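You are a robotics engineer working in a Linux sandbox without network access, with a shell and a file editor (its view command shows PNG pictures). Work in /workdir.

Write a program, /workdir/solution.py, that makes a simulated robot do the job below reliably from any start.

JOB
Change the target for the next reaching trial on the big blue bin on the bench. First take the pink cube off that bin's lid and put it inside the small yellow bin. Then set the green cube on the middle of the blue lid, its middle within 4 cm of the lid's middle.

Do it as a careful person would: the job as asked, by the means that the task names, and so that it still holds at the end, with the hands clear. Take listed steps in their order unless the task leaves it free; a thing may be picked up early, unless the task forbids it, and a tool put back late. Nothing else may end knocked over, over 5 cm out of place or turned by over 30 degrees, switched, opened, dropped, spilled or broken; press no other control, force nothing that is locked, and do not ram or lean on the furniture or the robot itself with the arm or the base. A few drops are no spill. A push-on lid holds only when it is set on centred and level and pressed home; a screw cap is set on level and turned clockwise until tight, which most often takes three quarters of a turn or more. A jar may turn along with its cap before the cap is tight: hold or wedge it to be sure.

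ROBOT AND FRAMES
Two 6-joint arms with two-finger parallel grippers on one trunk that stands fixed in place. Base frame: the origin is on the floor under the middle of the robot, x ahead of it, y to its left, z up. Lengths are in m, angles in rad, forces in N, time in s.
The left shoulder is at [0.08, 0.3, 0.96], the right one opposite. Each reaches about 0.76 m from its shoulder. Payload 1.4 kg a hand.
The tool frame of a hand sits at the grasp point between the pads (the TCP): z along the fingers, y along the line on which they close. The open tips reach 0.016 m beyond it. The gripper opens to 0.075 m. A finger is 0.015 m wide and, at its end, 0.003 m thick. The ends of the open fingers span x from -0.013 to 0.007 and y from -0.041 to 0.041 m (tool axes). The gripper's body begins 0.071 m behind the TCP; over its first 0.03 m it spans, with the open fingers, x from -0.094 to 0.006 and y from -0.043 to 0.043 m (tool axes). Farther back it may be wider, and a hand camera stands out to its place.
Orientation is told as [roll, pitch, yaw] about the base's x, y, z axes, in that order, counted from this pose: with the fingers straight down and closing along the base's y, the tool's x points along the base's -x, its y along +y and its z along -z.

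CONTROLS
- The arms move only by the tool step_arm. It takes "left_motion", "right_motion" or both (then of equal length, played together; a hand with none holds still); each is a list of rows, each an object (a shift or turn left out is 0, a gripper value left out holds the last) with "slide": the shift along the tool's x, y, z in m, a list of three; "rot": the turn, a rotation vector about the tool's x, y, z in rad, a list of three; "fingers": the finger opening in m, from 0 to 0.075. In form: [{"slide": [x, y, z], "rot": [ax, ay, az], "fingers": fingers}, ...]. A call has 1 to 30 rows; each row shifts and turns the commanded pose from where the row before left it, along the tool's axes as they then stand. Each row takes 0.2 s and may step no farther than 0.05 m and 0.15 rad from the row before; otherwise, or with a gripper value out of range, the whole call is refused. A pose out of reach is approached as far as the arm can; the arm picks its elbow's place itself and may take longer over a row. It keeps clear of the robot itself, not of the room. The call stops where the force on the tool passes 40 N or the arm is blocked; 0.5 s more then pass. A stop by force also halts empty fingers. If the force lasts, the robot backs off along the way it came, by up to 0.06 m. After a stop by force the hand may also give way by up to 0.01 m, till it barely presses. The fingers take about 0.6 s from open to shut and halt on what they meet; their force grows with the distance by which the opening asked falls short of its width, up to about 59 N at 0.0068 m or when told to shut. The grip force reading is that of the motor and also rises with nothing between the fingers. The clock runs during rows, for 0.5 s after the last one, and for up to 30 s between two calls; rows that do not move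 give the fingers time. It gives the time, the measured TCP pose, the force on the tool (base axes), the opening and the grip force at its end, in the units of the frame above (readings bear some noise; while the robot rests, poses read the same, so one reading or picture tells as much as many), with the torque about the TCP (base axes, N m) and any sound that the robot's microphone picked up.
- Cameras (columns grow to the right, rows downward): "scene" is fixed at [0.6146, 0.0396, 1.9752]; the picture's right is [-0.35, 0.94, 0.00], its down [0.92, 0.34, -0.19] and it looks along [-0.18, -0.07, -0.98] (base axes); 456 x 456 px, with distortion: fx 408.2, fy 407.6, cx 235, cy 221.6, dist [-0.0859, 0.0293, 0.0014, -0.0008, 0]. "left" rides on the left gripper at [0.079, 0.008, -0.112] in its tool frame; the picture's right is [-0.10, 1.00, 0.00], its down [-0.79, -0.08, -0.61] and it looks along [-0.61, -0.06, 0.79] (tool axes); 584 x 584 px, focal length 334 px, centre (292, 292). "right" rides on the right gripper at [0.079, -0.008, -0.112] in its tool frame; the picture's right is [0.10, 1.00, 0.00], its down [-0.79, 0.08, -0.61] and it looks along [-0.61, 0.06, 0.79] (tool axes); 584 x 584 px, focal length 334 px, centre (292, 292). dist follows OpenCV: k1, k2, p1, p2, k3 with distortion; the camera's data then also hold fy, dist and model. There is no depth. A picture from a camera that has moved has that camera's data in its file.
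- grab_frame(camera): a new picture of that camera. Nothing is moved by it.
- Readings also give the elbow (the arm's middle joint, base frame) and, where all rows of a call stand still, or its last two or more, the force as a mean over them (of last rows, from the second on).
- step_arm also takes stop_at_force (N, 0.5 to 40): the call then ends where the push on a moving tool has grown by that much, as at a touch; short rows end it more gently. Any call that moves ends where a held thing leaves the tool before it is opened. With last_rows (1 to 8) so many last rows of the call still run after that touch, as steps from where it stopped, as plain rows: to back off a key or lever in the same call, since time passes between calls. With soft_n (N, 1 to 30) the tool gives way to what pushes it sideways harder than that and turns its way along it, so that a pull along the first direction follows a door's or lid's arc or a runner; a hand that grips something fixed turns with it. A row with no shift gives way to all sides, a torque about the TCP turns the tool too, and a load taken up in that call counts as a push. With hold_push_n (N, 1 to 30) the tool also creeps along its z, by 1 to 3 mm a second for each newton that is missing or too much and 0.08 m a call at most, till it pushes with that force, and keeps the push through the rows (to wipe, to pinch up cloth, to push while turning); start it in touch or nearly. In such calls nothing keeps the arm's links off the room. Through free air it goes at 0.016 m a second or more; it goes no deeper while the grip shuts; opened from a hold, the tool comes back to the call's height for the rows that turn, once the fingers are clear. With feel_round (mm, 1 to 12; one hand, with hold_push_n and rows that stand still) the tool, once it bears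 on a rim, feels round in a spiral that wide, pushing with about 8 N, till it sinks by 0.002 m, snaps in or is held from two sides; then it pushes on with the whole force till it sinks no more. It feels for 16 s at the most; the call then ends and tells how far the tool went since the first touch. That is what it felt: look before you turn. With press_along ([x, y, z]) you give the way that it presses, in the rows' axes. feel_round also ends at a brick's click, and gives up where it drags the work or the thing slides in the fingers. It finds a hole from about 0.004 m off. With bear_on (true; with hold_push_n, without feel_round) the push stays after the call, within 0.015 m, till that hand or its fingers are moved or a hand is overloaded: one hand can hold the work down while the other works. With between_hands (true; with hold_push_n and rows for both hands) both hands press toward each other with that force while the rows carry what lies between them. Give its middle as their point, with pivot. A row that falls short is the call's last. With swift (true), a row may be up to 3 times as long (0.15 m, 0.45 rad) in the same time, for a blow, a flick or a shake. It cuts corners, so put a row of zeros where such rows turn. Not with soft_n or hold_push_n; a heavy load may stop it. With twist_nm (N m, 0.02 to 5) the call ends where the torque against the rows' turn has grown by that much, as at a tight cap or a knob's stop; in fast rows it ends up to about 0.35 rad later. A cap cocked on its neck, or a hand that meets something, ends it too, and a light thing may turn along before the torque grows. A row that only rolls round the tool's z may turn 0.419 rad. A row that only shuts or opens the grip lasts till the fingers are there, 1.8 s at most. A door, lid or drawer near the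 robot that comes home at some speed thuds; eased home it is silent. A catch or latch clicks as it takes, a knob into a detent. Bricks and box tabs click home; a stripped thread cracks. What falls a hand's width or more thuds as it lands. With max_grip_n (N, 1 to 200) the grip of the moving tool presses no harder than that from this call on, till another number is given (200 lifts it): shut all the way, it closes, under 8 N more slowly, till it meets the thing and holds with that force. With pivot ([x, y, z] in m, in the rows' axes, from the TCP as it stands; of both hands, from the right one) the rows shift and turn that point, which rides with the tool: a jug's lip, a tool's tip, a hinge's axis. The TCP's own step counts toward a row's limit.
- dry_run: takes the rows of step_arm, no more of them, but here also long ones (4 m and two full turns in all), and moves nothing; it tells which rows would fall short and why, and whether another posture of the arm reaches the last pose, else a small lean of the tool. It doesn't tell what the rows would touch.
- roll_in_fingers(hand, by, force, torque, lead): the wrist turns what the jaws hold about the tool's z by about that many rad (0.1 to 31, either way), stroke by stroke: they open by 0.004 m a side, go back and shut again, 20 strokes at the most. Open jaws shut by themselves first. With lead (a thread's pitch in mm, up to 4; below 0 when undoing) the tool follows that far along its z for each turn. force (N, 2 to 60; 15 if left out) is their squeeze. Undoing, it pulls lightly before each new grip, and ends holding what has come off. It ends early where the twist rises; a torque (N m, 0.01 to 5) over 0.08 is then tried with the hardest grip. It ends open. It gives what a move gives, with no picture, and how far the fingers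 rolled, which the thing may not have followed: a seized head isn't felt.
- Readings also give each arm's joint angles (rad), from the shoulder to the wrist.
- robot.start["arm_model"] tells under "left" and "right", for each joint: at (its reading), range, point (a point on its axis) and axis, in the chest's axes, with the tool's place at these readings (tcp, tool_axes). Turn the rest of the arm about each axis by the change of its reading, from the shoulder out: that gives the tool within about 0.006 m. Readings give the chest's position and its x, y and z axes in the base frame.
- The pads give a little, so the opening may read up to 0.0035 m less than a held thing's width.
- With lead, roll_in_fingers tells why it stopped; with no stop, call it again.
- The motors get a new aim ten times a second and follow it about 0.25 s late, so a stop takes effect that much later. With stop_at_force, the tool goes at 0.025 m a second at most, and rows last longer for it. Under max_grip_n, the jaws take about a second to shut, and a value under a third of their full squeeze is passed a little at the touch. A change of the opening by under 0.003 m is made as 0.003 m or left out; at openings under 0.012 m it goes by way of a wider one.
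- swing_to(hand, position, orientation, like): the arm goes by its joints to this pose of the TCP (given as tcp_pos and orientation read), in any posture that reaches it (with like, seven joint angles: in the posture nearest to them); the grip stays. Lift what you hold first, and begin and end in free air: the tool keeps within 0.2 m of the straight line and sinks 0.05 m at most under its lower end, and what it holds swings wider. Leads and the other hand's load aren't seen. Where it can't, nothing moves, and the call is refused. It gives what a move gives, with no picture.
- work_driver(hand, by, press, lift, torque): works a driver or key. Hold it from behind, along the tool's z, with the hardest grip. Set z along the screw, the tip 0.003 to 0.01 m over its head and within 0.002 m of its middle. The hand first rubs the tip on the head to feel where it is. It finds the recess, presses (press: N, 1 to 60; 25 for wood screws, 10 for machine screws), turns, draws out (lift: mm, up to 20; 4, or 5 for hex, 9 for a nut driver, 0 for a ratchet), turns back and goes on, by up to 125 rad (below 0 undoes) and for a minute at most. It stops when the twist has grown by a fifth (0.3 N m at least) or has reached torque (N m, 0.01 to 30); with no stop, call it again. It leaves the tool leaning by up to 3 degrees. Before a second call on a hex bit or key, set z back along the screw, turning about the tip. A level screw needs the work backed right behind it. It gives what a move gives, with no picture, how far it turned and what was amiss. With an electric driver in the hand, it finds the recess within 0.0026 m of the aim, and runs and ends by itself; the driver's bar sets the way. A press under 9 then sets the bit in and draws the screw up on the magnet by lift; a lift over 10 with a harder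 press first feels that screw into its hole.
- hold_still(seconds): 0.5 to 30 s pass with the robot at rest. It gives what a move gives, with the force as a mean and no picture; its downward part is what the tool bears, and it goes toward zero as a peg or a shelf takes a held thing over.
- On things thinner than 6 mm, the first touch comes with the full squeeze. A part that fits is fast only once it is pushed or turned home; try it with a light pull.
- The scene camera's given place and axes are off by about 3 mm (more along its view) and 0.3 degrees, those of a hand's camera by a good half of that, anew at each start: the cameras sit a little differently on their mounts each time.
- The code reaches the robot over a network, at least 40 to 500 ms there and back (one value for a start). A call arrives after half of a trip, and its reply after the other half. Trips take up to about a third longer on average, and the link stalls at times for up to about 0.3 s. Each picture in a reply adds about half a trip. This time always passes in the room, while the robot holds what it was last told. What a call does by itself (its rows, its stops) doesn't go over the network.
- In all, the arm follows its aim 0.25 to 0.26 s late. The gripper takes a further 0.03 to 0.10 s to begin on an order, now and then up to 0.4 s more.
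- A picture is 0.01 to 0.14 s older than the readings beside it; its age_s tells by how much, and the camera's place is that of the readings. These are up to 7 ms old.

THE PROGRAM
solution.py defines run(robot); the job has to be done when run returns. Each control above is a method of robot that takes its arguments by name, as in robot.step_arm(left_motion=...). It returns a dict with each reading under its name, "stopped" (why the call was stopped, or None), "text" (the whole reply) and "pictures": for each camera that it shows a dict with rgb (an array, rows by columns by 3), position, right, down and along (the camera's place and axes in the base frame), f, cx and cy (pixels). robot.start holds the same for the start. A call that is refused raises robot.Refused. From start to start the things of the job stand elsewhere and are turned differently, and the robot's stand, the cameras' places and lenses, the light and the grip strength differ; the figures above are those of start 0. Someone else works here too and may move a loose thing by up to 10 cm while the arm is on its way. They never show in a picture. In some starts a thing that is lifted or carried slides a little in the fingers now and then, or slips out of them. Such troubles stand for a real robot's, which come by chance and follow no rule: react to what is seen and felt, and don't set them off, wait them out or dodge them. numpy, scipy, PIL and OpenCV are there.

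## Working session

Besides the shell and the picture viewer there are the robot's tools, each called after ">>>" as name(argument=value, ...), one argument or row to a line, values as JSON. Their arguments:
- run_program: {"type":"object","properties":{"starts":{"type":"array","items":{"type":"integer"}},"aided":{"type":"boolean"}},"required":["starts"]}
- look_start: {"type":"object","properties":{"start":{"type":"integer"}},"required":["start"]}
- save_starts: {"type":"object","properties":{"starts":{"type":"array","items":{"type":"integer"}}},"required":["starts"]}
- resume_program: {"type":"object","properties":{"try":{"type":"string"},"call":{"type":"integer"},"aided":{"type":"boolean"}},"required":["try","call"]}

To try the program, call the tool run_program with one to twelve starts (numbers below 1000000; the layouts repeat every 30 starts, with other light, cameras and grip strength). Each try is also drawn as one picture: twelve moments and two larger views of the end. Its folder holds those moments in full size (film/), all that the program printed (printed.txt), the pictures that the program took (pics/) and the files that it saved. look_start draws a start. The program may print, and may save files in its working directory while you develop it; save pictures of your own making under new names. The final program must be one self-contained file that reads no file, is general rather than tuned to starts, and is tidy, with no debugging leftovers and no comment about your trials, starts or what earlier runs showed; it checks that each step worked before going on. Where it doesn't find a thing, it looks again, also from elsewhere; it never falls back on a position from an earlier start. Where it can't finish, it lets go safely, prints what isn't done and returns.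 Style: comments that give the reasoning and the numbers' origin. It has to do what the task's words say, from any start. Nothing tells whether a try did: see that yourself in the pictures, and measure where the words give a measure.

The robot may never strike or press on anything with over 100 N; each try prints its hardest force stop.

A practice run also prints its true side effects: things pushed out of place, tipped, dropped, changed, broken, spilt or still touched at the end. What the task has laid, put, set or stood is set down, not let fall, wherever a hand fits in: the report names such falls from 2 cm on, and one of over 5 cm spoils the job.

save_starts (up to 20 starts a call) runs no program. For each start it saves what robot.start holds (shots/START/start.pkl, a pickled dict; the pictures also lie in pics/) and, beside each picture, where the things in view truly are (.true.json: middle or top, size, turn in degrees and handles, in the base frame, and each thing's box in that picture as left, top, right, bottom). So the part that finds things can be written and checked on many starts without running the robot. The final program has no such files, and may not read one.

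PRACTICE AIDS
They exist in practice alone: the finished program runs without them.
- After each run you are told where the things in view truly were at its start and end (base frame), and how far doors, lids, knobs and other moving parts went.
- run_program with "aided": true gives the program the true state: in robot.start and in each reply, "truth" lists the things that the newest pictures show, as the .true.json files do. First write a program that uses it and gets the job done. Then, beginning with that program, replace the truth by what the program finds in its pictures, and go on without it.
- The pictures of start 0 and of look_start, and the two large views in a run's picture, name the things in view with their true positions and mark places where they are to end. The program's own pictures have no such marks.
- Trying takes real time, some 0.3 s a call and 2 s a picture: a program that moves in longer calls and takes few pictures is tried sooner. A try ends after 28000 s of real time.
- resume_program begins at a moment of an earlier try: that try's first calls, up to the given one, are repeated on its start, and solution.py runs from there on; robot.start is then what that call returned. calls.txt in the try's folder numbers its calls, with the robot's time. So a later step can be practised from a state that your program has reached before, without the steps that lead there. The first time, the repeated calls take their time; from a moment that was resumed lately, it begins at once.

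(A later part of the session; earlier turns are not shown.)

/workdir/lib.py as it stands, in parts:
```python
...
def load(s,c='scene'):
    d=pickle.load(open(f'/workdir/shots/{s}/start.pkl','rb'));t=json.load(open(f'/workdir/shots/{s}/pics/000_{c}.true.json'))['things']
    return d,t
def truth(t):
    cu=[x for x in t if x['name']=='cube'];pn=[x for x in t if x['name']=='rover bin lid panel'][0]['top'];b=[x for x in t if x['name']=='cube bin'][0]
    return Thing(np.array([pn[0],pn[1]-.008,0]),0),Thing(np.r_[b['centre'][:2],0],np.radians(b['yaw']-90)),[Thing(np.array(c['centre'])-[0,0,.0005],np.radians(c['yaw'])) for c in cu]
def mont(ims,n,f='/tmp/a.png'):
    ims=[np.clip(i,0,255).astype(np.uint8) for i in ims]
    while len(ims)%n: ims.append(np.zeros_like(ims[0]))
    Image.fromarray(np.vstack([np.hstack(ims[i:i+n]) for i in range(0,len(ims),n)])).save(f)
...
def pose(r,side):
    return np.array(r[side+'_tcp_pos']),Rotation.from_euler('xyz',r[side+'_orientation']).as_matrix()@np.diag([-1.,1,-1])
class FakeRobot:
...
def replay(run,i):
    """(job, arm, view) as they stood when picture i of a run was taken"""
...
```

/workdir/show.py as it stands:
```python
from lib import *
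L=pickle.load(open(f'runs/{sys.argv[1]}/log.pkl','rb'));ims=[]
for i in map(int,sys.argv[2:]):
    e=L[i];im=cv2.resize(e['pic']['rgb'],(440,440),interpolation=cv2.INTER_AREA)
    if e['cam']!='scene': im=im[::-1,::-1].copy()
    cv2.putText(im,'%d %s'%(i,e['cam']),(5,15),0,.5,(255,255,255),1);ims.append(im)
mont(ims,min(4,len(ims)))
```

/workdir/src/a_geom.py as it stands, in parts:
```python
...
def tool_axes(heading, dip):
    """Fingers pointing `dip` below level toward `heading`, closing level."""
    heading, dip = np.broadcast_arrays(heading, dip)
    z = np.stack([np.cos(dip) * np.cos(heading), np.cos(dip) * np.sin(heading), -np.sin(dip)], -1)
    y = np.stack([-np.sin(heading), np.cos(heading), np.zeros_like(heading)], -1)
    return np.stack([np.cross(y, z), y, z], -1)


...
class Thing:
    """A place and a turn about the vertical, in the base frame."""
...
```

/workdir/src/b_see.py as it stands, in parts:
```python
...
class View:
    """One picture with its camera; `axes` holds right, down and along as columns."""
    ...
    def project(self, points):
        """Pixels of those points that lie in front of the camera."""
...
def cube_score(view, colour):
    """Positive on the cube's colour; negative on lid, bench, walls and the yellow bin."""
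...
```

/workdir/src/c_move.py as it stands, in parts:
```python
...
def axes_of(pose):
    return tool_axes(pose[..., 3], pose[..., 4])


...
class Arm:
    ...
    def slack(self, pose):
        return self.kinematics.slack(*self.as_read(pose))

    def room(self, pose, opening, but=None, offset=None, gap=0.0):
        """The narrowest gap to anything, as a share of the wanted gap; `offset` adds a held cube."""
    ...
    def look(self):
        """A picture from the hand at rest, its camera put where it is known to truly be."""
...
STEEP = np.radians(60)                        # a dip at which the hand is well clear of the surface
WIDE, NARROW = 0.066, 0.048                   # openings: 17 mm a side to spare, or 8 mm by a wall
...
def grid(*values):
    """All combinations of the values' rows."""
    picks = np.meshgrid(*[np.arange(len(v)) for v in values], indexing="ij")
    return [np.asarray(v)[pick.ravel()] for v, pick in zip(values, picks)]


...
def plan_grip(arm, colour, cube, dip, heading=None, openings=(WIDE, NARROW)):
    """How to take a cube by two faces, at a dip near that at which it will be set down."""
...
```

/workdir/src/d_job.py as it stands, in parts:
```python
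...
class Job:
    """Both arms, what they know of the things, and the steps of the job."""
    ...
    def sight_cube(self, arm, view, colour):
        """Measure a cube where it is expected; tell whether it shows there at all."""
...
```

```bash
cd /workdir; cat > t56.py <<'E'
from lib import *
d,t=load(678906);T,Bx,_=truth(t)
job=Job(FakeRobot(d));w=job.world;w.box=Bx;a=job.arms[1]
def go(name,lid,cube,tw=(0,0,0),sh=(0,0,0)):
    w.lid=Thing(np.r_[lid,0]/1e3,0.);w.cubes={'pink':Thing(np.r_[cube,1053.5]/1e3,0.)};a.twist=np.radians(tw);a.shift=np.array(sh)/1e3
    p=plan_grip(a,'pink',w.cubes['pink'],STEEP)
    o='%s %.1f'%(name,p.cost)+('' if p.pose is None else ' h%.0f d%.0f off%s slack %.1f room %.2f op %.0f'%(*np.degrees(p.pose[3:]),axes_of(p.pose).T@(p.cube-p.pose[:3])*1e3,a.slack(p.pose)*1e3,a.room(p.pose,p.opening,'pink'),p.opening*1e3))
    # physical pocket on a fine grid
    offs=[np.array([x,0,z])/1e3 for x in range(-2,15,2) for z in range(5,27,2)]
    of,h,dp=grid(offs,np.radians(np.arange(-15,36,2.5)),np.radians(np.arange(20,50,1.)))
    P=np.c_[w.cubes['pink'].pos-np.einsum('nij,nj->ni',tool_axes(h,dp),of),h,dp]
    sl=a.slack(P);k=sl>0.003;P,of,sl=P[k],of[k],sl[k]
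    r=a.room(P,NARROW,'pink')
    print(o)
    for zmax in (.017,.021,.025):
      for smin in (.005,.012):
        k=(of[:,2]<=zmax+1e-6)&(sl>smin)
        i=np.flatnonzero(k)[np.argmax(r[k])]
        print('     zmax %.0f smin %.0f: room %.2f h%.0f d%.0f off%s'%(zmax*1e3,smin*1e3,r[i],*np.degrees(P[i,3:]),of[i]*1e3))
go('true',(660,-200),(600,-30))
go('scene',(656,-197),(598.5,-24.5))
go('learned',(656,-197),(593.6,-26.4),(-5.7,2.2,-.1),(1.8,.4,-15))
go('learned+scene',(656,-197),(598.5,-24.5),(-5.7,2.2,-.1),(1.8,.4,-15))
E
python t56.py; python show.py 018_start678906 1; grep -h -A12 "CHOOSE pink right cost [6-9]" runs/01[378]_*/trace.txt | grep learn | cut -c1-140 | head -50
```

```text
true 8.6 h0 d36 off[-2.  0. 17.] slack 9.4 room 0.85 op 66
     zmax 17 smin 5: room 0.86 h-2 d36 off[-2.  0. 17.]
     zmax 17 smin 12: room 0.84 h0 d35 off[-2.  0. 17.]
     zmax 21 smin 5: room 1.13 h-2 d35 off[-2.  0. 21.]
     zmax 21 smin 12: room 1.11 h0 d35 off[-2.  0. 21.]
     zmax 25 smin 5: room 1.38 h-2 d35 off[-2.  0. 25.]
     zmax 25 smin 12: room 1.37 h0 d34 off[-2.  0. 25.]
scene 10.8 h0 d34 off[-2.  0. 20.] slack 16.7 room 0.82 op 66
     zmax 17 smin 5: room 0.67 h-2 d35 off[-2.  0. 17.]
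     zmax 17 smin 12: room 0.63 h2 d35 off[-2.  0. 17.]
     zmax 21 smin 5: room 0.94 h-2 d35 off[-2.  0. 21.]
     zmax 21 smin 12: room 0.92 h0 d35 off[-2.  0. 21.]
     zmax 25 smin 5: room 1.19 h-2 d34 off[-2.  0. 25.]
     zmax 25 smin 12: room 1.19 h-2 d34 off[-2.  0. 25.]
learned 5.8 h0 d38 off[-2.  0. 14.] slack 13.2 room 0.83 op 66
     zmax 17 smin 5: room 1.10 h0 d40 off[-2.  0. 17.]
     zmax 17 smin 12: room 1.05 h-2 d36 off[-2.  0. 17.]
     zmax 21 smin 5: room 1.43 h2 d41 off[-2.  0. 21.]
     zmax 21 smin 12: room 1.30 h0 d38 off[-2.  0. 21.]
     zmax 25 smin 5: room 1.73 h2 d41 off[-2.  0. 25.]
     zmax 25 smin 12: room 1.60 h5 d40 off[-2.  0. 25.]
learned+scene 10.0 h0 d36 off[-2.  0. 17.] slack 17.7 room 0.65 op 66
     zmax 17 smin 5: room 0.93 h35 d40 off[14.  0. 17.]
     zmax 17 smin 12: room 0.67 h-2 d35 off[-2.  0. 17.]
     zmax 21 smin 5: room 1.08 h35 d40 off[14.  0. 21.]
     zmax 21 smin 12: room 0.94 h-2 d35 off[-2.  0. 21.]
     zmax 25 smin 5: room 1.32 h2 d40 off[-2.  0. 25.]
     zmax 25 smin 12: room 1.19 h-2 d34 off[-2.  0. 25.]
  23.7 #6    learn [ 0.2 -1.5  0.1] [-0.1  1.1 -0.8] => [ 0.2 -1.5  0.1] [-0.1  1.1 -0.8]
  29.6 #9    learn [0.5 0.1 0.1] [-0.8  1.3  1.1] => [ 0.7 -1.4  0.2] [-0.9  2.4  0.3]
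  22.4 #6    learn [-5.9  1.8 -0.1] [  0.3  -1.5 -15.6] => [-5.9  1.8 -0.1] [  0.3  -1.5 -15.6]
  27.2 #9    learn [0.4 0.3 0. ] [-0.4  1.5  0.6] => [-5.5  2.  -0.1] [ -0.   0. -15.]
  22.4 #6    learn [-2.1 -1.9  0.1] [-1.3  1.  -1.6] => [-2.1 -1.9  0.1] [-1.3  1.  -1.6]
  24.7 #8    learn [0.3 0.2 0.1] [-0.9  1.   1.9] => [-1.8 -1.7  0.2] [-2.2  2.   0.3]
  23.7 #6    learn [-0.  -2.   0.6] [-2.2  3.8  4.9] => [-0.  -2.   0.6] [-2.2  3.8  4.9]
  27.0 #8    learn [-0.   0.1  0. ] [-0.1  0.7 -0.9] => [-0.1 -1.8  0.6] [-2.3  4.4  4. ]
  23.3 #6    learn [-0.9 -2.1 -0. ] [-0.1  0.6  2.6] => [-0.9 -2.1 -0. ] [-0.1  0.6  2.6]
  26.0 #8    learn [0.3 0.3 0.1] [-1.2  1.7  3.2] => [-0.6 -1.8  0.1] [-1.3  2.2  5.8]
  24.9 #6    learn [-1.8 -0.7 -0.2] [ 0.3 -1.1 -3.2] => [-1.8 -0.7 -0.2] [ 0.3 -1.1 -3.2]
  27.5 #8    learn [ 0.4  0.1 -0. ] [-0.3  1.6  1.6] => [-1.4 -0.6 -0.2] [ 0.   0.5 -1.6]
  24.2 #6    learn [-6.4  0.3 -0.2] [ 0.  -0.7 -8.3] => [-6.4  0.3 -0.2] [ 0.  -0.7 -8.3]
  26.8 #8    learn [0.3 0.2 0.1] [-0.7  1.5  0.7] => [-6.   0.5 -0.1] [-0.7  0.7 -7.6]
  24.4 #6    learn [-1.8 -0.8  0.3] [-1.6  2.5 -3.3] => [-1.8 -0.8  0.3] [-1.6  2.5 -3.3]
  29.1 #9    learn [-0.1  0.2  0.1] [-0.4  1.7  0.4] => [-2.  -0.5  0.3] [-2.   4.3 -2.9]
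  25.6 #6    learn [ 0.4 -1.5  0. ] [-0.3  1.   0.2] => [ 0.4 -1.5  0. ] [-0.3  1.   0.2]
  30.9 #9    learn [ 0.4 -0.   0.1] [-0.8  1.4  1.9] => [ 0.9 -1.5  0.1] [-1.1  2.5  2.1]
  24.6 #6    learn [-5.3  1.5  0. ] [ -0.3  -0.4 -12.6] => [-5.3  1.5  0. ] [ -0.3  -0.4 -12.6]
  30.1 #9    learn [0.2 0.1 0.1] [-0.3  1.7  0.1] => [-5.   1.6  0.1] [ -0.6   1.3 -12.5]
  23.7 #6    learn [-2.5 -2.2 -0.1] [-0.   0.4  1.8] => [-2.5 -2.2 -0.1] [-0.   0.4  1.8]
  26.8 #8    learn [0.5 0.3 0. ] [-1.2  1.8  2. ] => [-2.  -1.9 -0.1] [-1.2  2.2  3.8]
  24.3 #6    learn [-1.9 -1.4  0.2] [-1.8  1.8 -3.6] => [-1.9 -1.4  0.2] [-1.8  1.8 -3.6]
  27.5 #8    learn [ 0.3 -0.   0.1] [-1.2  1.4  2.3] => [-1.6 -1.5  0.3] [-3.   3.2 -1.4]
  23.5 #6    learn [-0.4 -2.5  0.2] [-1.3  1.4  2.6] => [-0.4 -2.5  0.2] [-1.3  1.4  2.6]
  26.3 #8    learn [0.3 0.3 0.1] [-0.7  1.9  3.1] => [-0.1 -2.2  0.3] [-2.1  3.3  5.7]
  22.9 #6    learn [-2.2  1.6 -0.4] [  1.2  -2.3 -12.6] => [-2.2  1.6 -0.4] [  1.2  -2.3 -12.6]
  25.7 #8    learn [ 0.1  0.2 -0.1] [0.1 0.4 0.2] => [-2.1  1.7 -0.5] [  1.3  -1.9 -12.4]
```

View /tmp/a.png

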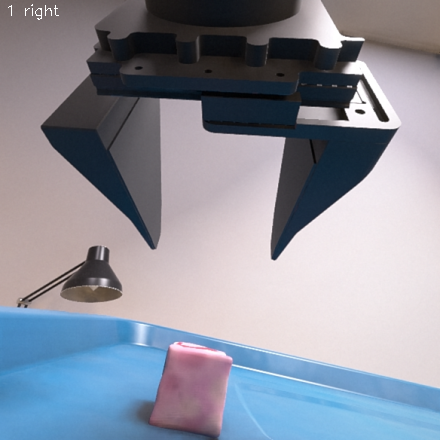

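```bash
cd /workdir; cat > t57.py <<'E'
from lib import *
job,a,e=replay('018_start678906',1);w=job.world
print(w.lid.pos*1e3,np.degrees(w.lid.yaw),w.cubes['pink'].pos*1e3,a.mount*1e3,Job(job.robot).arms[1].mount*1e3)
def go(name,**k):
    p=plan_grip(a,'pink',w.cubes['pink'],**k)
    print('%s %.1f'%(name,p.cost)+('' if p.pose is None else ' h%.0f d%.0f off%s slack %.1f room %.2f op %.0f'%(*np.degrees(p.pose[3:]),axes_of(p.pose).T@(p.cube-p.pose[:3])*1e3,a.slack(p.pose)*1e3,a.room(p.pose,p.opening,'pink'),p.opening*1e3)),p.standoff is not None and (p.standoff-p.pose)*[1e3,1e3,1e3,57,57])
go('scene',dip=STEEP)
go('scene44',dip=np.radians(44))
v=a.look();print(job.sight_cube(a,v,'pink'),w.cubes['pink'].pos*1e3,np.degrees(a.twist),a.shift*1e3)
go('after',dip=np.radians(32),heading=np.radians(-5),openings=[WIDE])
go('after free',dip=STEEP)
E
python t57.py
```

```text
[ 656.1 -197.     0. ] -179.99407610598686 [ 598.5  -24.5 1053.5] [  77.7   -8.3 -112.6] [  78.3   -6.9 -113.6]
scene inf False
scene44 inf False
True [ 593.6  -26.4 1053.7] [-5.7  2.2 -0.1] [  1.8   0.4 -15. ]
after inf False
after free inf False
```

```bash
cd /workdir; cat > t57.py <<'E'
from lib import *
job,a,e=replay('018_start678906',1);w=job.world
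print(w.cubes,w.box)
def go(name,**k):
    p=plan_grip(a,'pink',w.cubes['pink'],**k)
    print('%s %.1f'%(name,p.cost)+('' if p.pose is None else ' h%.0f d%.0f off%s slack %.1f room %.2f op %.0f'%(*np.degrees(p.pose[3:]),axes_of(p.pose).T@(p.cube-p.pose[:3])*1e3,a.slack(p.pose)*1e3,a.room(p.pose,p.opening,'pink'),p.opening*1e3)),p.standoff is not None and (p.standoff-p.pose)*[1e3,1e3,1e3,57,57])
d=load(678906)[0];b=Job(FakeRobot(d)).arms[1];print(b.mount*1e3)
a.kinematics=b.kinematics
go('scene',dip=STEEP)
a.mount=b.mount
go('scene',dip=STEEP)
w.cubes['pink'].yaw=0;go('yaw',dip=STEEP)
w.lid.yaw=0;go('lidyaw',dip=STEEP)
w.cubes.pop('green');go('nogreen',dip=STEEP)
E
python t57.py
```

```text
{'green': Thing(pos=array([ 0.6, -0. ,  1.1]), yaw=np.float64(-3.1414892621347246)), 'pink': Thing(pos=array([ 0.6, -0. ,  1.1]), yaw=np.float64(-3.1414892621347246))} Thing(pos=array([0.6, 0.2, 0. ]), yaw=np.float64(-0.05740793406457456))
[  79.    -8.6 -113.5]
scene inf False
scene 32.3 h-5 d32 off[10.  0. 20.] slack 6.8 room 0.41 op 66 [ -6.1   0.5  69.7   0.  -19.9]
yaw 32.3 h-5 d32 off[10.  0. 20.] slack 6.8 room 0.41 op 66 [ -6.1   0.5  69.7   0.  -19.9]
lidyaw 32.3 h-5 d32 off[10.  0. 20.] slack 6.8 room 0.41 op 66 [ -6.1   0.5  69.7   0.  -19.9]
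nogreen 10.7 h0 d34 off[-2.  0. 20.] slack 16.7 room 0.83 op 66 [-45.    0.   53.6   0.    0. ]
```

```bash
cd /workdir; sed -n 1,235p src/b_see.py
```

```text
# ---------------------------------------------------------------- pictures

def lid_ring(inset, z):
    """Points round the lid's outline, close enough together to be cut off at a camera's plane."""
    core, radius = LID_HALF - LID_CORNER, LID_CORNER - inset
    corners = []
    for quarter, sign in enumerate([(1, 1), (-1, 1), (-1, -1), (1, -1)]):
        angle = np.linspace(0, np.pi / 2, 7) + quarter * np.pi / 2
        corners.append(core * sign + radius * np.c_[np.cos(angle), np.sin(angle)])
    ring = np.vstack([np.vstack([a, np.linspace(a[-1], b[0], 12)])
                      for a, b in zip(corners, corners[1:] + corners[:1])])
    return np.c_[ring, np.full(len(ring), z)]


def block(low, high):
    return np.where(CORNERS > 0, high, low)


def blue_bin_parts():
    """Convex pieces that together give the outline: lid, latches, tapering tub."""
    return [np.vstack([lid_ring(0.006, RIM_Z), lid_ring(0, RIM_Z - 0.008), lid_ring(0, 1.032)]),
            block([-0.07, -0.318, 1.035], [0.07, 0.318, 1.055]),
            np.vstack([lid_ring(0.02, 1.03), lid_ring(0.035, 0.9), lid_ring(0.05, BENCH_Z)])]


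def yellow_bin_parts():
    """Convex pieces: the tub up to the lip, the back wall and the two side walls."""
    x, y = BOX_HALF
    heights = [BENCH_Z, BOX_TOP_Z]

    def piece(xs, ys, zs):
        points = np.array(list(itertools.product(xs, ys, zs)))
        # The walls lean in by 3 mm toward the foot.
        points[:, :2] *= 1 - 0.003 / BOX_HALF * ((BOX_TOP_Z - points[:, 2:]) / (BOX_TOP_Z - BENCH_Z))
        return points
    along = np.linspace(-x, x, 12)
    return [piece(along, [-y, y], [BENCH_Z, BOX_LIP_Z]), piece([-x, -x + 0.004], [-y, y], heights),
            piece(along, [-y, -y + 0.011], heights), piece(along, [y - 0.011, y], heights)]


BLUE_BIN, YELLOW_BIN = blue_bin_parts(), yellow_bin_parts()
# How far a hand may be turned (rad) and shifted (m) from its reading. It is mostly sag.
TWIST_SPREAD, SHIFT_SPREAD = [0.04, 0.04, 0.015], [0.003, 0.003, 0.006]
# The cubes' edges are rounded by about 3 mm.
CUBE_POINTS = np.vstack([CORNERS * (CUBE / 2 - 0.002 * (1 - axis)) for axis in np.eye(3)])


class View:
    """One picture with its camera; `axes` holds right, down and along as columns."""

    def __init__(self, picture):
        self.rgb = cv2.GaussianBlur(np.asarray(picture["rgb"], np.float32), (0, 0), 0.7)
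        self.pos = np.array(picture["position"], float)
        axes = np.array([picture["right"], picture["down"], picture["along"]], float).T
        self.axes = Rotation.from_matrix(axes).as_matrix()
        self.focal = np.array([picture["f"], picture.get("fy", picture["f"])], float)
        self.centre = np.array([picture["cx"], picture["cy"]], float) - 0.5
        self.dist = np.array(picture.get("dist", np.zeros(5)), float)
        self.hidden = np.zeros(self.rgb.shape[:2], np.uint8)

    def project(self, points):
        """Pixels of those points that lie in front of the camera."""
        p = (np.atleast_2d(points) - self.pos) @ self.axes
        p = p[p[:, 2] > 0.015]
        xy = p[:, :2] / p[:, 2:]
        k1, k2, p1, p2, k3 = self.dist
        x, y = np.clip(xy.T, -1, 1)  # the lens formula holds only inside the picture
        r2 = x * x + y * y
        bent = np.c_[2 * p1 * x * y + p2 * (r2 + 2 * x * x), p1 * (r2 + 2 * y * y) + 2 * p2 * x * y]
        return (xy * (1 + r2 * (k1 + r2 * (k2 + r2 * k3)))[:, None] + bent) * self.focal + self.centre

    def flat(self, pixels):
        """Pixels as directions (x/z, y/z), free of the lens's distortion."""
        xy = (np.atleast_2d(pixels) - self.centre) / self.focal
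        return cv2.undistortPoints(xy[:, None].astype(np.float64), np.eye(3), self.dist)[:, 0]

    def on_level(self, pixels, z):
        xy = self.flat(pixels)
        rays = np.c_[xy, np.ones(len(xy))] @ self.axes.T
        return self.pos + rays * ((z - self.pos[2]) / rays[:, 2:])

    def correct(self, tcp, twist, shift):
        """Move the camera from where it is read to where it truly is."""
        self.pos, self.axes = tcp + shift + turn(twist) @ (self.pos - tcp), turn(twist) @ self.axes

    def cover(self, parts, grow=0):
        """Mask of what these convex pieces cover, grown by so many pixels."""
        mask = np.zeros(self.rgb.shape[:2], np.uint8)
        for part in parts:
            pixels = self.project(part)
            if len(pixels) > 2:
                cv2.fillConvexPoly(mask, cv2.convexHull(np.round(pixels).astype(np.int32)), 1)
        return dilate(mask, grow)

    def contrast(self, a, b):
        """Colour channel a against channel b, nearly free of brightness."""
        a, b = self.rgb[..., "rgb".index(a)], self.rgb[..., "rgb".index(b)]
        return (a - b) / (a + b + 12)

    def outline(self, mask, skip=0):
        """Directions along the mask's outer border, but not where it is cut off or hidden."""
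        contours = cv2.findContours(mask, cv2.RETR_EXTERNAL, cv2.CHAIN_APPROX_NONE)[0]
        pixels = np.vstack([c[:, 0] for c in contours] + [np.zeros((0, 2), int)])
        inside = ((pixels > 2) & (pixels < np.array(mask.shape[::-1]) - 3)).all(1)
        pixels = pixels[inside & ((dilate(self.hidden, 2) | skip)[pixels[:, 1], pixels[:, 0]] == 0)]
        pixels = pixels[::len(pixels) // 200 + 1]
        return self.flat(pixels) if len(pixels) else np.zeros((0, 2))


def dilate(mask, pixels):
    size = 2 * int(pixels) + 1
    return cv2.dilate(mask, cv2.getStructuringElement(cv2.MORPH_ELLIPSE, (size, size)))


def blobs(mask, least):
    """The connected parts of a mask that have at least so many pixels, largest first."""
    count, labels, stats, _ = cv2.connectedComponentsWithStats(mask.astype(np.uint8))
    area = stats[:, cv2.CC_STAT_AREA]
    return [(labels == i).astype(np.uint8) for i in sorted(range(1, count), key=lambda i: -area[i])
            if area[i] >= least]


def pixels_of(mask):
    return np.argwhere(mask)[:, ::-1]


def filled(mask):
    """The convex hull of a mask."""
    hull = np.zeros_like(mask)
    return cv2.fillConvexPoly(hull, cv2.convexHull(pixels_of(mask).astype(np.int32)), 1)


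def outline_error(directions, parts, pos, axes):
    """How far (rad) each direction lies outside the outline of the pieces, for a camera at pos."""
    error = np.full(len(directions), 1.0)
    for part in parts:
        p = (part - pos) @ axes
        p = p[p[:, 2] > 0.015]
        if len(p) < 3:
            continue
        xy = p[:, :2] / p[:, 2:]
        hull = xy[cv2.convexHull(xy.astype(np.float32), returnPoints=False)[:, 0]]
        edge = np.roll(hull, -1, 0) - hull
        normal = np.c_[edge[:, 1], -edge[:, 0]] / (np.hypot(*edge.T)[:, None] + 1e-12)
        error = np.minimum(error, (directions @ normal.T - (hull * normal).sum(1)).max(1))
    return error


def robust_fit(errors, guess, spread, scales=(20, 6, 2), weight=1.0):
    """Fit outline errors (px) round a guess; `spread` is how far each unknown may be expected off.

    Stray border points lose their say as the scale shrinks. Neighbouring points err alike, so
    each counts for less than one.
    """
    x = np.zeros(len(guess))
    for scale in scales:
        def residuals(x):
            e = errors(guess + x * spread) / scale
            return np.r_[np.sign(e) * np.sqrt(np.log1p(e * e)) * 0.66 * weight, x]
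        x = least_squares(residuals, x, max_nfev=30, ftol=1e-3, xtol=1e-3).x
    return guess + x * spread


def agreement(errors, pixels=2.5):
    """The share of an outline that lies within so many pixels of the fitted shape."""
    return float(np.mean(np.abs(errors) < pixels)) if len(errors) else 0.0


def blue_mask(view, least):
    """The lid's blue scores about 0.4, its rim in glare 0.1, a bluish wall up to 0.15."""
    mask = (view.contrast("b", "r") > least) & (view.contrast("g", "r") > 0.65 * least)
    return cv2.morphologyEx(mask.astype(np.uint8), cv2.MORPH_OPEN, np.ones((3, 3), np.uint8))


def yellow_mask(view):
    """Yellow has far less blue in it than the wooden bench, whose score is taken from the picture."""
    score, warmth = view.contrast("g", "b"), view.contrast("r", "g")
    wood = (warmth > 0.04) & (score > 0.07) & (score < 0.28) & (view.rgb[..., 0] > 120)
    level = np.clip(np.median(score[wood]) + 0.12, 0.23, 0.33) if wood.sum() > 500 else 0.28
    return ((score > level) & (warmth > -0.03)).astype(np.uint8)


def outer_outline(view, mask):
    """The outline without the bays that glare, or things lying in front, cut into a mask."""
    core = cv2.erode(filled(mask), np.ones((13, 13), np.uint8), borderValue=0)
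    return view.outline(mask, core)


def fit_thing(view, mask, directions, parts, z):
    """Place and turn of a thing of known shape in the fixed camera, or None if it doesn't fit."""
    if len(directions) < 40:
        return None
    seen = view.on_level(pixels_of(mask)[::5], z)[:, :2].astype(np.float32)
    middle, _, angle = cv2.minAreaRect(seen)

    def errors(x):
        pieces = [Thing(np.r_[x[:2], 0], x[2]).to_base(part) for part in parts]
        # The middles of a mask's border pixels lie half a pixel inside its edge.
        return outline_error(directions, pieces, view.pos, view.axes) * view.focal[0] + 0.5
    fits = [robust_fit(errors, np.r_[middle, np.radians(angle) + quarter * np.pi / 2], np.r_[0.2, 0.2, 0.5])
            for quarter in range(4)]
    best = min(fits, key=lambda x: np.log1p(errors(x)**2).sum())
    return Thing(np.r_[best[:2], 0], wrap(best[2])) if agreement(errors(best)) > 0.55 else None


def find_lid(view):
    """The blue bin in the fixed camera: a strongly blue patch, grown over the paler glare round it."""
    for seed in blobs(blue_mask(view, 0.16), 1500):
        # Another blue bin may stand on the floor behind the robot.
        if view.on_level(pixels_of(seed).mean(0), RIM_Z)[0, 0] > 0.3:
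            mask = blobs(blue_mask(view, 0.05) & dilate(filled(seed), 14), 1)[0]
            lid = fit_thing(view, mask, outer_outline(view, mask), BLUE_BIN, RIM_Z)
            if lid is not None:
                return lid
    return None


def find_box(view, lid):
    """The yellow bin in the fixed camera, from which the blue bin may hide a part of it."""
    view.hidden |= view.cover([lid.to_base(part) for part in BLUE_BIN], 1)
    for mask in blobs(yellow_mask(view), 400)[:3]:
        box = fit_thing(view, mask, view.outline(mask), YELLOW_BIN, BOX_LIP_Z)
        if box is not None:
            return box
    return None


def cube_score(view, colour):
    """Positive on the cube's colour; negative on lid, bench, walls and the yellow bin."""
    if colour == "pink":
        # Wood is as red as the cube, but lacks its blue.
        redness = view.contrast("r", "g")
        return np.minimum(redness - 0.03, redness + 1.6 * view.contrast("b", "g") - 0.06)
```

```bash
cd /workdir; cat > t58.py <<'E'
from lib import *
job,a,e=replay('018_start678906',1);w=job.world
print({c:x.pos*1e3 for c,x in w.cubes.items()})
L=pickle.load(open('runs/018_start678906/log.pkl','rb'))
v=View(L[0]['pic']);im=L[0]['pic']['rgb']
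c=v.project(np.array([.585,-.14,1.05]))[0].astype(int)
crop=lambda x:cv2.resize(x[c[1]-60:c[1]+60,c[0]-90:c[0]+90],None,fx=4,fy=4,interpolation=cv2.INTER_NEAREST)
s=cube_score(v,'green');print(s.min(),s.max())
mont([crop(im),crop(np.dstack([np.clip(128+s*128/abs(s).max()*3,0,255)]*3))],1)
E
python t58.py
```

```text
{'green': array([ 590.9,  -33.6, 1053.5]), 'pink': array([ 598.5,  -24.5, 1053.5])}
-0.41540477 0.03897325
```

View /tmp/a.png

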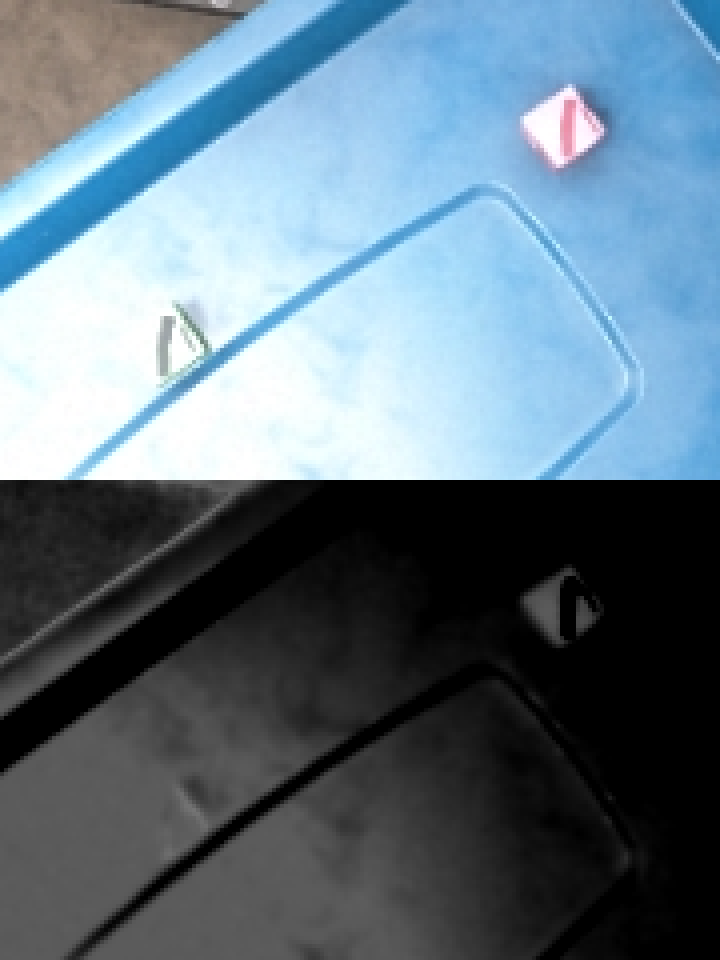

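```bash
cd /workdir; sed -n 235,432p src/b_see.py; ls shots | wc -l; df -h /workdir | tail -1; du -sh shots runs
```

```text
        return np.minimum(redness - 0.03, redness + 1.6 * view.contrast("b", "g") - 0.06)
    return np.minimum(view.contrast("g", "b") - 0.04, 2 * (view.contrast("g", "r") + 0.005))


def spot_cube(view, colour, region, z):
    """Middle of the best cube-sized patch of this colour in the region, at height z, or None."""
    score = cube_score(view, colour)
    size = CUBE * view.focal[0] / (view.pos[2] - z)
    if z > LID_Z:
        # In the lid's glare a cube is nearly white, but still redder or yellower than its surroundings.
        around = cv2.medianBlur(view.rgb.astype(np.uint8), 2 * int(1.6 * size) + 1) + 12.0
        r, g, b = np.moveaxis(np.log((view.rgb + 12) / around), -1, 0) / 2
        redness = view.contrast("r", "g") - 0.03
        score = np.minimum(r - g, redness + 0.04) if colour == "pink" else g - b - 2 * np.maximum(redness, 0)
    disc = cv2.getStructuringElement(cv2.MORPH_ELLIPSE, (2 * round(0.6 * size) + 1,) * 2)
    score = cv2.filter2D(np.clip(score, -0.03, 0.12).astype(np.float32), -1, disc / disc.sum()) * region
    if score.max() < (0.035 if z > LID_Z else 0.02):
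        return None
    patch = max(blobs(score > 0.6 * score.max(), 1), key=lambda mask: (score * mask).max())
    if patch.sum() > 3 * size**2:
        return None
    return view.on_level(pixels_of(patch).mean(0), z)[0]


def cube_mask(view, seed):
    """Grow a patch of the cube's colour to the whole cube, its pale top and stripe included.

    Each pixel near the patch goes to whichever is nearer in colour, the patch or the ring round it.
    """
    hull = filled(seed)
    size = np.sqrt(hull.sum())
    near = dilate(hull, 3 + 0.35 * size) > 0
    ring = (dilate(hull, 6 + 0.45 * size) > 0) & ~near
    logs = np.log(view.rgb + 12)
    light = logs.mean(-1, keepdims=True)
    look = np.concatenate([logs - light, 0.2 * light], -1)

    def distance(samples):
        samples = samples[::len(samples) // 400 + 1]
        return cKDTree(samples).query(look[near], k=5)[0].mean(1)
    inner = cv2.erode(hull, np.ones((3, 3), np.uint8)) > 0
    mask = np.zeros_like(seed)
    mask[near] = distance(look[inner & (view.hidden == 0) | (seed > 0)]) < distance(look[ring])
    mask = cv2.morphologyEx(mask | seed, cv2.MORPH_OPEN, np.ones((5, 5), np.uint8))
    return filled(max(blobs(mask, 1) or [seed], key=lambda b: (b & seed).sum()))


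def hand_parts(opening):
    """Convex pieces of the gripper in the tool frame, as they stand before its own camera."""
    y = opening / 2
    parts = [block([-0.094, -0.046, -0.16], [-0.005, 0.046, -0.071]),
             block([-0.02, -0.05, -0.078], [0.006, 0.05, -0.066])]
    for side in (-1, 1):
        parts.append(np.vstack([block([-0.010, y, 0.016], [0.004, y + 0.002, 0.016]),
                                block([-0.094, y, -0.071], [0.006, y + 0.023, -0.06])]) * [1, side, 1])
    return parts


def cube_patches(view, colour, region=1, level=0.0):
    """Masks of the things of the cube's colour in a hand's picture, largest first."""
    score = cube_score(view, colour) - level
    for patch in blobs((score > 0) & (region > view.hidden), 120)[:4]:
        # In warm light a shadow has a little of the pink's tint, but under a third of it.
        strong = patch & (score > 0.3 * np.percentile(score[patch > 0], 85))
        yield cube_mask(view, (blobs(strong, 60) or [patch])[0])


def place_by_size(view, mask):
    """Where a cube is, to a tenth of its distance: seen aslant it covers 1.4 times a face's area."""
    ray = np.r_[view.flat(pixels_of(mask).mean(0))[0], 1]
    return view.pos + view.axes @ ray * view.focal[0] * CUBE * np.sqrt(1.4 * np.linalg.norm(ray) / mask.sum())


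def cube_outline(view, mask):
    """A standing cube's outline without its foot, which is lost in its shadow or behind the rim."""
    def rise(directions):
        rays = np.c_[directions, np.ones(len(directions))]
        return rays @ view.axes[2] / np.linalg.norm(rays, axis=1)
    directions, whole = view.outline(mask), rise(view.flat(pixels_of(mask)[::7]))
    return directions[rise(directions) > whole.min() + 0.35 * np.ptp(whole)]


def fit_held_cube(view, mask, tcp, axes, offset, dip):
    """The middle of a held cube in the tool frame, or None if the mask isn't its shape."""
    directions = view.outline(mask)

    def errors(x):
        points = (CUBE_POINTS @ tool_axes(0.0, x[3]) + x[:3]) @ axes.T + tcp
        return outline_error(directions, [points], view.pos, view.axes) * view.focal[0] + 0.5
    if len(directions) < 60:
        return None
    x = robust_fit(errors, np.r_[offset, dip], np.r_[0.012, 0.002, 0.012, 0.12], (25, 10, 3), 0.65)
    return x[:3] * [1, 0, 1] if agreement(errors(x), 4) > 0.85 else None


def upper_border(view):
    """The blue bin's upper border in a hand's picture: the lid's far edges.

    The rest of its outline is of no use, for its glossy sides mirror the bench.
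    """
    blue = blue_mask(view, 0.18) > view.hidden
    # Seen from close by, bands of glare cut the bin into pieces.
    groups = blobs(dilate(blue.astype(np.uint8), 15), 5000)
    if not groups:
        return np.zeros((0, 2))
    mask = groups[0] & blue
    directions = outer_outline(view, mask)
    down = directions * view.axes[2, 2] - view.axes[2, :2]
    down /= np.linalg.norm(down, axis=1, keepdims=True)

    def inside(area, below):
        pixels = np.round(directions * view.focal + view.centre + below * down).astype(int)
        return area[tuple(np.clip(pixels[:, ::-1], 0, np.array(area.shape) - 1).T)] > 0
    return directions[inside(mask, 6) & ~inside(filled(mask), -8)]


def lid_outline(view, lid):
    """The level stretches of that border, within 9 degrees of where the lid is expected."""
    directions, top = upper_border(view), [lid.to_base(BLUE_BIN[0])]
    error, raised = [outline_error(directions + up * view.axes[2, :2], top, view.pos, view.axes) for up in (0, 0.01)]
    return directions[(np.abs(error) < np.radians(9)) & (raised - error > 0.005)]


def fit_lid(views):
    """The blue bin from several hand pictures, each turned by an error of its own; or None."""
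    seen = [(view, border[::2]) for view in views for border in [upper_border(view)] if len(border) > 20]
    if len(seen) < 3:
        return None

    def errors(x):
        parts = [Thing(np.r_[x[:2], 0], x[2]).to_base(part) for part in BLUE_BIN[:2]]
        return np.concatenate([outline_error(border, parts, view.pos, turn(twist) @ view.axes) * view.focal[0]
                               for (view, border), twist in zip(seen, x[3:].reshape(-1, 3))])
    # What stands on the bench is about 0.4 m from the cameras.
    middle = np.mean([view.pos + 0.4 * view.axes @ np.r_[border.mean(0), 1] for view, border in seen], axis=0)
    spread = np.r_[0.2, 0.2, 0.5, TWIST_SPREAD * len(seen)]
    fits = [robust_fit(errors, np.r_[middle[:2], yaw, np.zeros(3 * len(seen))], spread, (40, 12, 4))
            for yaw in (0, np.pi / 2)]
    best = max(fits, key=lambda x: agreement(errors(x), 4))
    return Thing(np.r_[best[:2], 0], wrap(best[2])) if agreement(errors(best), 4) > 0.9 else None


def box_outline(view, mask):
    """The yellow bin's outline; what lies in it at the picture's edge makes no bay in that."""
    frame = filled(mask)
    frame[2:-2, 2:-2] = 0
    return view.outline(mask | frame)


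def box_contents(view, box):
    """Places (in the bin's frame) where its floor is not plain yellow: other things lie there."""
    x, y = BOX_HALF - 0.015
    floor = view.cover([box.to_base(block([-x, -y, BOX_FLOOR_Z], [x, y, BOX_FLOOR_Z]))]) > view.hidden
    if floor.sum() < 500:
        return np.zeros((0, 3))
    yellow = view.contrast("g", "b")
    # Shadows keep the floor's hue; the cubes' faces and stripes have half of it or less.
    other = floor & (yellow < 0.55 * np.median(yellow[floor]))
    other = cv2.morphologyEx(other.astype(np.uint8), cv2.MORPH_OPEN, np.ones((5, 5), np.uint8))
    if not other.any():
        return np.zeros((0, 3))
    tops = box.to_local(view.on_level(pixels_of(other), BOX_FLOOR_Z + CUBE))
    return np.unique(np.round(tops, 2), axis=0) * [1, 1, 0] + (BOX_FLOOR_Z + CUBE / 2) * UP


@dataclass
class Target:
    """A thing to be fitted to a hand's picture."""
    thing: Thing         # where it is expected; after the fit, where it is
    parts: list          # its shape, as convex pieces
    outline: np.ndarray  # directions along its border in the picture
    spread: tuple        # how far its x, y, z and yaw, and its border (px, all round), may be off
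    share: float = 0.0   # how much of the outline fits


def fit_hand_view(view, tcp, targets):
    """Fit the targets' poses, and the hand's remaining turn and shift, to one picture.

    The readings are off by some millimetres and 2 to 6 degrees. A bin's far-flung outline
    fixes the turn; a thing's size and its resting height fix the height of the hand.
    """
    guess = np.concatenate([np.zeros(6)] + [np.r_[t.thing.pos, t.thing.yaw, 0.5] for t in targets])
    spread = np.concatenate([TWIST_SPREAD, SHIFT_SPREAD] + [t.spread for t in targets])

    def things(x):
        return [Thing(y[:3], y[3]) for y in x[6:].reshape(-1, 5)]

    def errors(x):
        R = turn(x[:3])
        pos, axes = tcp + x[3:6] + R @ (view.pos - tcp), R @ view.axes
        return [outline_error(t.outline, [thing.to_base(part) for part in t.parts], pos, axes) * view.focal[0] + grown
                for t, thing, grown in zip(targets, things(x), x[10::5])]
    # Each outline counts as much as 50 points, however long it is.
    weight = np.concatenate([np.full(len(t.outline), np.sqrt(50 / max(len(t.outline), 50))) for t in targets])
    x = robust_fit(lambda x: np.concatenate(errors(x)), guess, spread, (25, 10, 3), weight)
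    for target, thing, error in zip(targets, things(x), errors(x)):
        target.thing, target.share = thing, agreement(error, 4)
    return x[:3], x[3:6]
93
/dev/vda        252G  5.1G   77G   7% /
349M	shots
3.3G	runs
```

>>> save_starts(
  starts=[1000,1001,1002,1003,1004,1005,1006,1007,1008,1009,1010,1011,1012,1013,1014,1015,1016,1017,1018,1019],
)

```text
shots/1000: start.pkl, pics/000_scene.true.json, pics/000_right.true.json, pics/000_left.true.json
shots/1001: start.pkl, pics/000_scene.true.json, pics/000_right.true.json, pics/000_left.true.json
shots/1002: start.pkl, pics/000_scene.true.json, pics/000_right.true.json, pics/000_left.true.json
shots/1003: start.pkl, pics/000_scene.true.json, pics/000_right.true.json, pics/000_left.true.json
shots/1004: start.pkl, pics/000_scene.true.json, pics/000_right.true.json, pics/000_left.true.json
shots/1005: start.pkl, pics/000_scene.true.json, pics/000_right.true.json, pics/000_left.true.json
shots/1006: start.pkl, pics/000_scene.true.json, pics/000_right.true.json, pics/000_left.true.json
shots/1007: start.pkl, pics/000_scene.true.json, pics/000_right.true.json, pics/000_left.true.json
shots/1008: start.pkl, pics/000_scene.true.json, pics/000_right.true.json, pics/000_left.true.json
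shots/1009: start.pkl, pics/000_scene.true.json, pics/000_right.true.json, pics/000_left.true.json
shots/1010: start.pkl, pics/000_scene.true.json, pics/000_right.true.json, pics/000_left.true.json
shots/1011: start.pkl, pics/000_scene.true.json, pics/000_right.true.json, pics/000_left.true.json
shots/1012: start.pkl, pics/000_scene.true.json, pics/000_right.true.json, pics/000_left.true.json
shots/1013: start.pkl, pics/000_scene.true.json, pics/000_right.true.json, pics/000_left.true.json
shots/1014: start.pkl, pics/000_scene.true.json, pics/000_right.true.json, pics/000_left.true.json
shots/1015: start.pkl, pics/000_scene.true.json, pics/000_right.true.json, pics/000_left.true.json
shots/1016: start.pkl, pics/000_scene.true.json, pics/000_right.true.json, pics/000_left.true.json
shots/1017: start.pkl, pics/000_scene.true.json, pics/000_right.true.json, pics/000_left.true.json
shots/1018: start.pkl, pics/000_scene.true.json, pics/000_right.true.json, pics/000_left.true.json
shots/1019: start.pkl, pics/000_scene.true.json, pics/000_right.true.json, pics/000_left.true.json
```

>>> save_starts(
  starts=[1020,1021,1022,1023,1024,1025,1026,1027,1028,1029,1030,1031,1032,1033,1034,1035,1036,1037,1038,1039],
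)

```text
shots/1020: start.pkl, pics/000_scene.true.json, pics/000_right.true.json, pics/000_left.true.json
shots/1021: start.pkl, pics/000_scene.true.json, pics/000_right.true.json, pics/000_left.true.json
shots/1022: start.pkl, pics/000_scene.true.json, pics/000_right.true.json, pics/000_left.true.json
shots/1023: start.pkl, pics/000_scene.true.json, pics/000_right.true.json, pics/000_left.true.json
shots/1024: start.pkl, pics/000_scene.true.json, pics/000_right.true.json, pics/000_left.true.json
shots/1025: start.pkl, pics/000_scene.true.json, pics/000_right.true.json, pics/000_left.true.json
shots/1026: start.pkl, pics/000_scene.true.json, pics/000_right.true.json, pics/000_left.true.json
shots/1027: start.pkl, pics/000_scene.true.json, pics/000_right.true.json, pics/000_left.true.json
shots/1028: start.pkl, pics/000_scene.true.json, pics/000_right.true.json, pics/000_left.true.json
shots/1029: start.pkl, pics/000_scene.true.json, pics/000_right.true.json, pics/000_left.true.json
shots/1030: start.pkl, pics/000_scene.true.json, pics/000_right.true.json, pics/000_left.true.json
shots/1031: start.pkl, pics/000_scene.true.json, pics/000_right.true.json, pics/000_left.true.json
shots/1032: start.pkl, pics/000_scene.true.json, pics/000_right.true.json, pics/000_left.true.json
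shots/1033: start.pkl, pics/000_scene.true.json, pics/000_right.true.json, pics/000_left.true.json
shots/1034: start.pkl, pics/000_scene.true.json, pics/000_right.true.json, pics/000_left.true.json
shots/1035: start.pkl, pics/000_scene.true.json, pics/000_right.true.json, pics/000_left.true.json
shots/1036: start.pkl, pics/000_scene.true.json, pics/000_right.true.json, pics/000_left.true.json
shots/1037: start.pkl, pics/000_scene.true.json, pics/000_right.true.json, pics/000_left.true.json
shots/1038: start.pkl, pics/000_scene.true.json, pics/000_right.true.json, pics/000_left.true.json
shots/1039: start.pkl, pics/000_scene.true.json, pics/000_right.true.json, pics/000_left.true.json
```

>>> save_starts(
  starts=[1040,1041,1042,1043,1044,1045,1046,1047,1048,1049,1050,1051,1052,1053,1054,1055,1056,1057,1058,1059],
)

```text
shots/1040: start.pkl, pics/000_scene.true.json, pics/000_right.true.json, pics/000_left.true.json
shots/1041: start.pkl, pics/000_scene.true.json, pics/000_right.true.json, pics/000_left.true.json
shots/1042: start.pkl, pics/000_scene.true.json, pics/000_right.true.json, pics/000_left.true.json
shots/1043: start.pkl, pics/000_scene.true.json, pics/000_right.true.json, pics/000_left.true.json
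shots/1044: start.pkl, pics/000_scene.true.json, pics/000_right.true.json, pics/000_left.true.json
shots/1045: start.pkl, pics/000_scene.true.json, pics/000_right.true.json, pics/000_left.true.json
shots/1046: start.pkl, pics/000_scene.true.json, pics/000_right.true.json, pics/000_left.true.json
shots/1047: start.pkl, pics/000_scene.true.json, pics/000_right.true.json, pics/000_left.true.json
shots/1048: start.pkl, pics/000_scene.true.json, pics/000_right.true.json, pics/000_left.true.json
shots/1049: start.pkl, pics/000_scene.true.json, pics/000_right.true.json, pics/000_left.true.json
shots/1050: start.pkl, pics/000_scene.true.json, pics/000_right.true.json, pics/000_left.true.json
shots/1051: start.pkl, pics/000_scene.true.json, pics/000_right.true.json, pics/000_left.true.json
shots/1052: start.pkl, pics/000_scene.true.json, pics/000_right.true.json, pics/000_left.true.json
shots/1053: start.pkl, pics/000_scene.true.json, pics/000_right.true.json, pics/000_left.true.json
shots/1054: start.pkl, pics/000_scene.true.json, pics/000_right.true.json, pics/000_left.true.json
shots/1055: start.pkl, pics/000_scene.true.json, pics/000_right.true.json, pics/000_left.true.json
shots/1056: start.pkl, pics/000_scene.true.json, pics/000_right.true.json, pics/000_left.true.json
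shots/1057: start.pkl, pics/000_scene.true.json, pics/000_right.true.json, pics/000_left.true.json
shots/1058: start.pkl, pics/000_scene.true.json, pics/000_right.true.json, pics/000_left.true.json
shots/1059: start.pkl, pics/000_scene.true.json, pics/000_right.true.json, pics/000_left.true.json
```

>>> save_starts(
  starts=[1060,1061,1062,1063,1064,1065,1066,1067,1068,1069,1070,1071,1072,1073,1074,1075,1076,1077,1078,1079],
)

```text
shots/1060: start.pkl, pics/000_scene.true.json, pics/000_right.true.json, pics/000_left.true.json
shots/1061: start.pkl, pics/000_scene.true.json, pics/000_right.true.json, pics/000_left.true.json
shots/1062: start.pkl, pics/000_scene.true.json, pics/000_right.true.json, pics/000_left.true.json
shots/1063: start.pkl, pics/000_scene.true.json, pics/000_right.true.json, pics/000_left.true.json
shots/1064: start.pkl, pics/000_scene.true.json, pics/000_right.true.json, pics/000_left.true.json
shots/1065: start.pkl, pics/000_scene.true.json, pics/000_right.true.json, pics/000_left.true.json
shots/1066: start.pkl, pics/000_scene.true.json, pics/000_right.true.json, pics/000_left.true.json
shots/1067: start.pkl, pics/000_scene.true.json, pics/000_right.true.json, pics/000_left.true.json
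shots/1068: start.pkl, pics/000_scene.true.json, pics/000_right.true.json, pics/000_left.true.json
shots/1069: start.pkl, pics/000_scene.true.json, pics/000_right.true.json, pics/000_left.true.json
shots/1070: start.pkl, pics/000_scene.true.json, pics/000_right.true.json, pics/000_left.true.json
shots/1071: start.pkl, pics/000_scene.true.json, pics/000_right.true.json, pics/000_left.true.json
shots/1072: start.pkl, pics/000_scene.true.json, pics/000_right.true.json, pics/000_left.true.json
shots/1073: start.pkl, pics/000_scene.true.json, pics/000_right.true.json, pics/000_left.true.json
shots/1074: start.pkl, pics/000_scene.true.json, pics/000_right.true.json, pics/000_left.true.json
shots/1075: start.pkl, pics/000_scene.true.json, pics/000_right.true.json, pics/000_left.true.json
shots/1076: start.pkl, pics/000_scene.true.json, pics/000_right.true.json, pics/000_left.true.json
shots/1077: start.pkl, pics/000_scene.true.json, pics/000_right.true.json, pics/000_left.true.json
shots/1078: start.pkl, pics/000_scene.true.json, pics/000_right.true.json, pics/000_left.true.json
shots/1079: start.pkl, pics/000_scene.true.json, pics/000_right.true.json, pics/000_left.true.json
```

>>> save_starts(
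  starts=[1080,1081,1082,1083,1084,1085,1086,1087,1088,1089,1090,1091,1092,1093,1094,1095,1096,1097,1098,1099],
)

```text
shots/1080: start.pkl, pics/000_scene.true.json, pics/000_right.true.json, pics/000_left.true.json
shots/1081: start.pkl, pics/000_scene.true.json, pics/000_right.true.json, pics/000_left.true.json
shots/1082: start.pkl, pics/000_scene.true.json, pics/000_right.true.json, pics/000_left.true.json
shots/1083: start.pkl, pics/000_scene.true.json, pics/000_right.true.json, pics/000_left.true.json
shots/1084: start.pkl, pics/000_scene.true.json, pics/000_right.true.json, pics/000_left.true.json
shots/1085: start.pkl, pics/000_scene.true.json, pics/000_right.true.json, pics/000_left.true.json
shots/1086: start.pkl, pics/000_scene.true.json, pics/000_right.true.json, pics/000_left.true.json
shots/1087: start.pkl, pics/000_scene.true.json, pics/000_right.true.json, pics/000_left.true.json
shots/1088: start.pkl, pics/000_scene.true.json, pics/000_right.true.json, pics/000_left.true.json
shots/1089: start.pkl, pics/000_scene.true.json, pics/000_right.true.json, pics/000_left.true.json
shots/1090: start.pkl, pics/000_scene.true.json, pics/000_right.true.json, pics/000_left.true.json
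shots/1091: start.pkl, pics/000_scene.true.json, pics/000_right.true.json, pics/000_left.true.json
shots/1092: start.pkl, pics/000_scene.true.json, pics/000_right.true.json, pics/000_left.true.json
shots/1093: start.pkl, pics/000_scene.true.json, pics/000_right.true.json, pics/000_left.true.json
shots/1094: start.pkl, pics/000_scene.true.json, pics/000_right.true.json, pics/000_left.true.json
shots/1095: start.pkl, pics/000_scene.true.json, pics/000_right.true.json, pics/000_left.true.json
shots/1096: start.pkl, pics/000_scene.true.json, pics/000_right.true.json, pics/000_left.true.json
shots/1097: start.pkl, pics/000_scene.true.json, pics/000_right.true.json, pics/000_left.true.json
shots/1098: start.pkl, pics/000_scene.true.json, pics/000_right.true.json, pics/000_left.true.json
shots/1099: start.pkl, pics/000_scene.true.json, pics/000_right.true.json, pics/000_left.true.json
```

>>> save_starts(
  starts=[1100,1101,1102,1103,1104,1105,1106,1107,1108,1109,1110,1111,1112,1113,1114,1115,1116,1117,1118,1119],
)

```text
shots/1100: start.pkl, pics/000_scene.true.json, pics/000_right.true.json, pics/000_left.true.json
shots/1101: start.pkl, pics/000_scene.true.json, pics/000_right.true.json, pics/000_left.true.json
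shots/1102: start.pkl, pics/000_scene.true.json, pics/000_right.true.json, pics/000_left.true.json
shots/1103: start.pkl, pics/000_scene.true.json, pics/000_right.true.json, pics/000_left.true.json
shots/1104: start.pkl, pics/000_scene.true.json, pics/000_right.true.json, pics/000_left.true.json
shots/1105: start.pkl, pics/000_scene.true.json, pics/000_right.true.json, pics/000_left.true.json
shots/1106: start.pkl, pics/000_scene.true.json, pics/000_right.true.json, pics/000_left.true.json
shots/1107: start.pkl, pics/000_scene.true.json, pics/000_right.true.json, pics/000_left.true.json
shots/1108: start.pkl, pics/000_scene.true.json, pics/000_right.true.json, pics/000_left.true.json
shots/1109: start.pkl, pics/000_scene.true.json, pics/000_right.true.json, pics/000_left.true.json
shots/1110: start.pkl, pics/000_scene.true.json, pics/000_right.true.json, pics/000_left.true.json
shots/1111: start.pkl, pics/000_scene.true.json, pics/000_right.true.json, pics/000_left.true.json
shots/1112: start.pkl, pics/000_scene.true.json, pics/000_right.true.json, pics/000_left.true.json
shots/1113: start.pkl, pics/000_scene.true.json, pics/000_right.true.json, pics/000_left.true.json
shots/1114: start.pkl, pics/000_scene.true.json, pics/000_right.true.json, pics/000_left.true.json
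shots/1115: start.pkl, pics/000_scene.true.json, pics/000_right.true.json, pics/000_left.true.json
shots/1116: start.pkl, pics/000_scene.true.json, pics/000_right.true.json, pics/000_left.true.json
shots/1117: start.pkl, pics/000_scene.true.json, pics/000_right.true.json, pics/000_left.true.json
shots/1118: start.pkl, pics/000_scene.true.json, pics/000_right.true.json, pics/000_left.true.json
shots/1119: start.pkl, pics/000_scene.true.json, pics/000_right.true.json, pics/000_left.true.json
```

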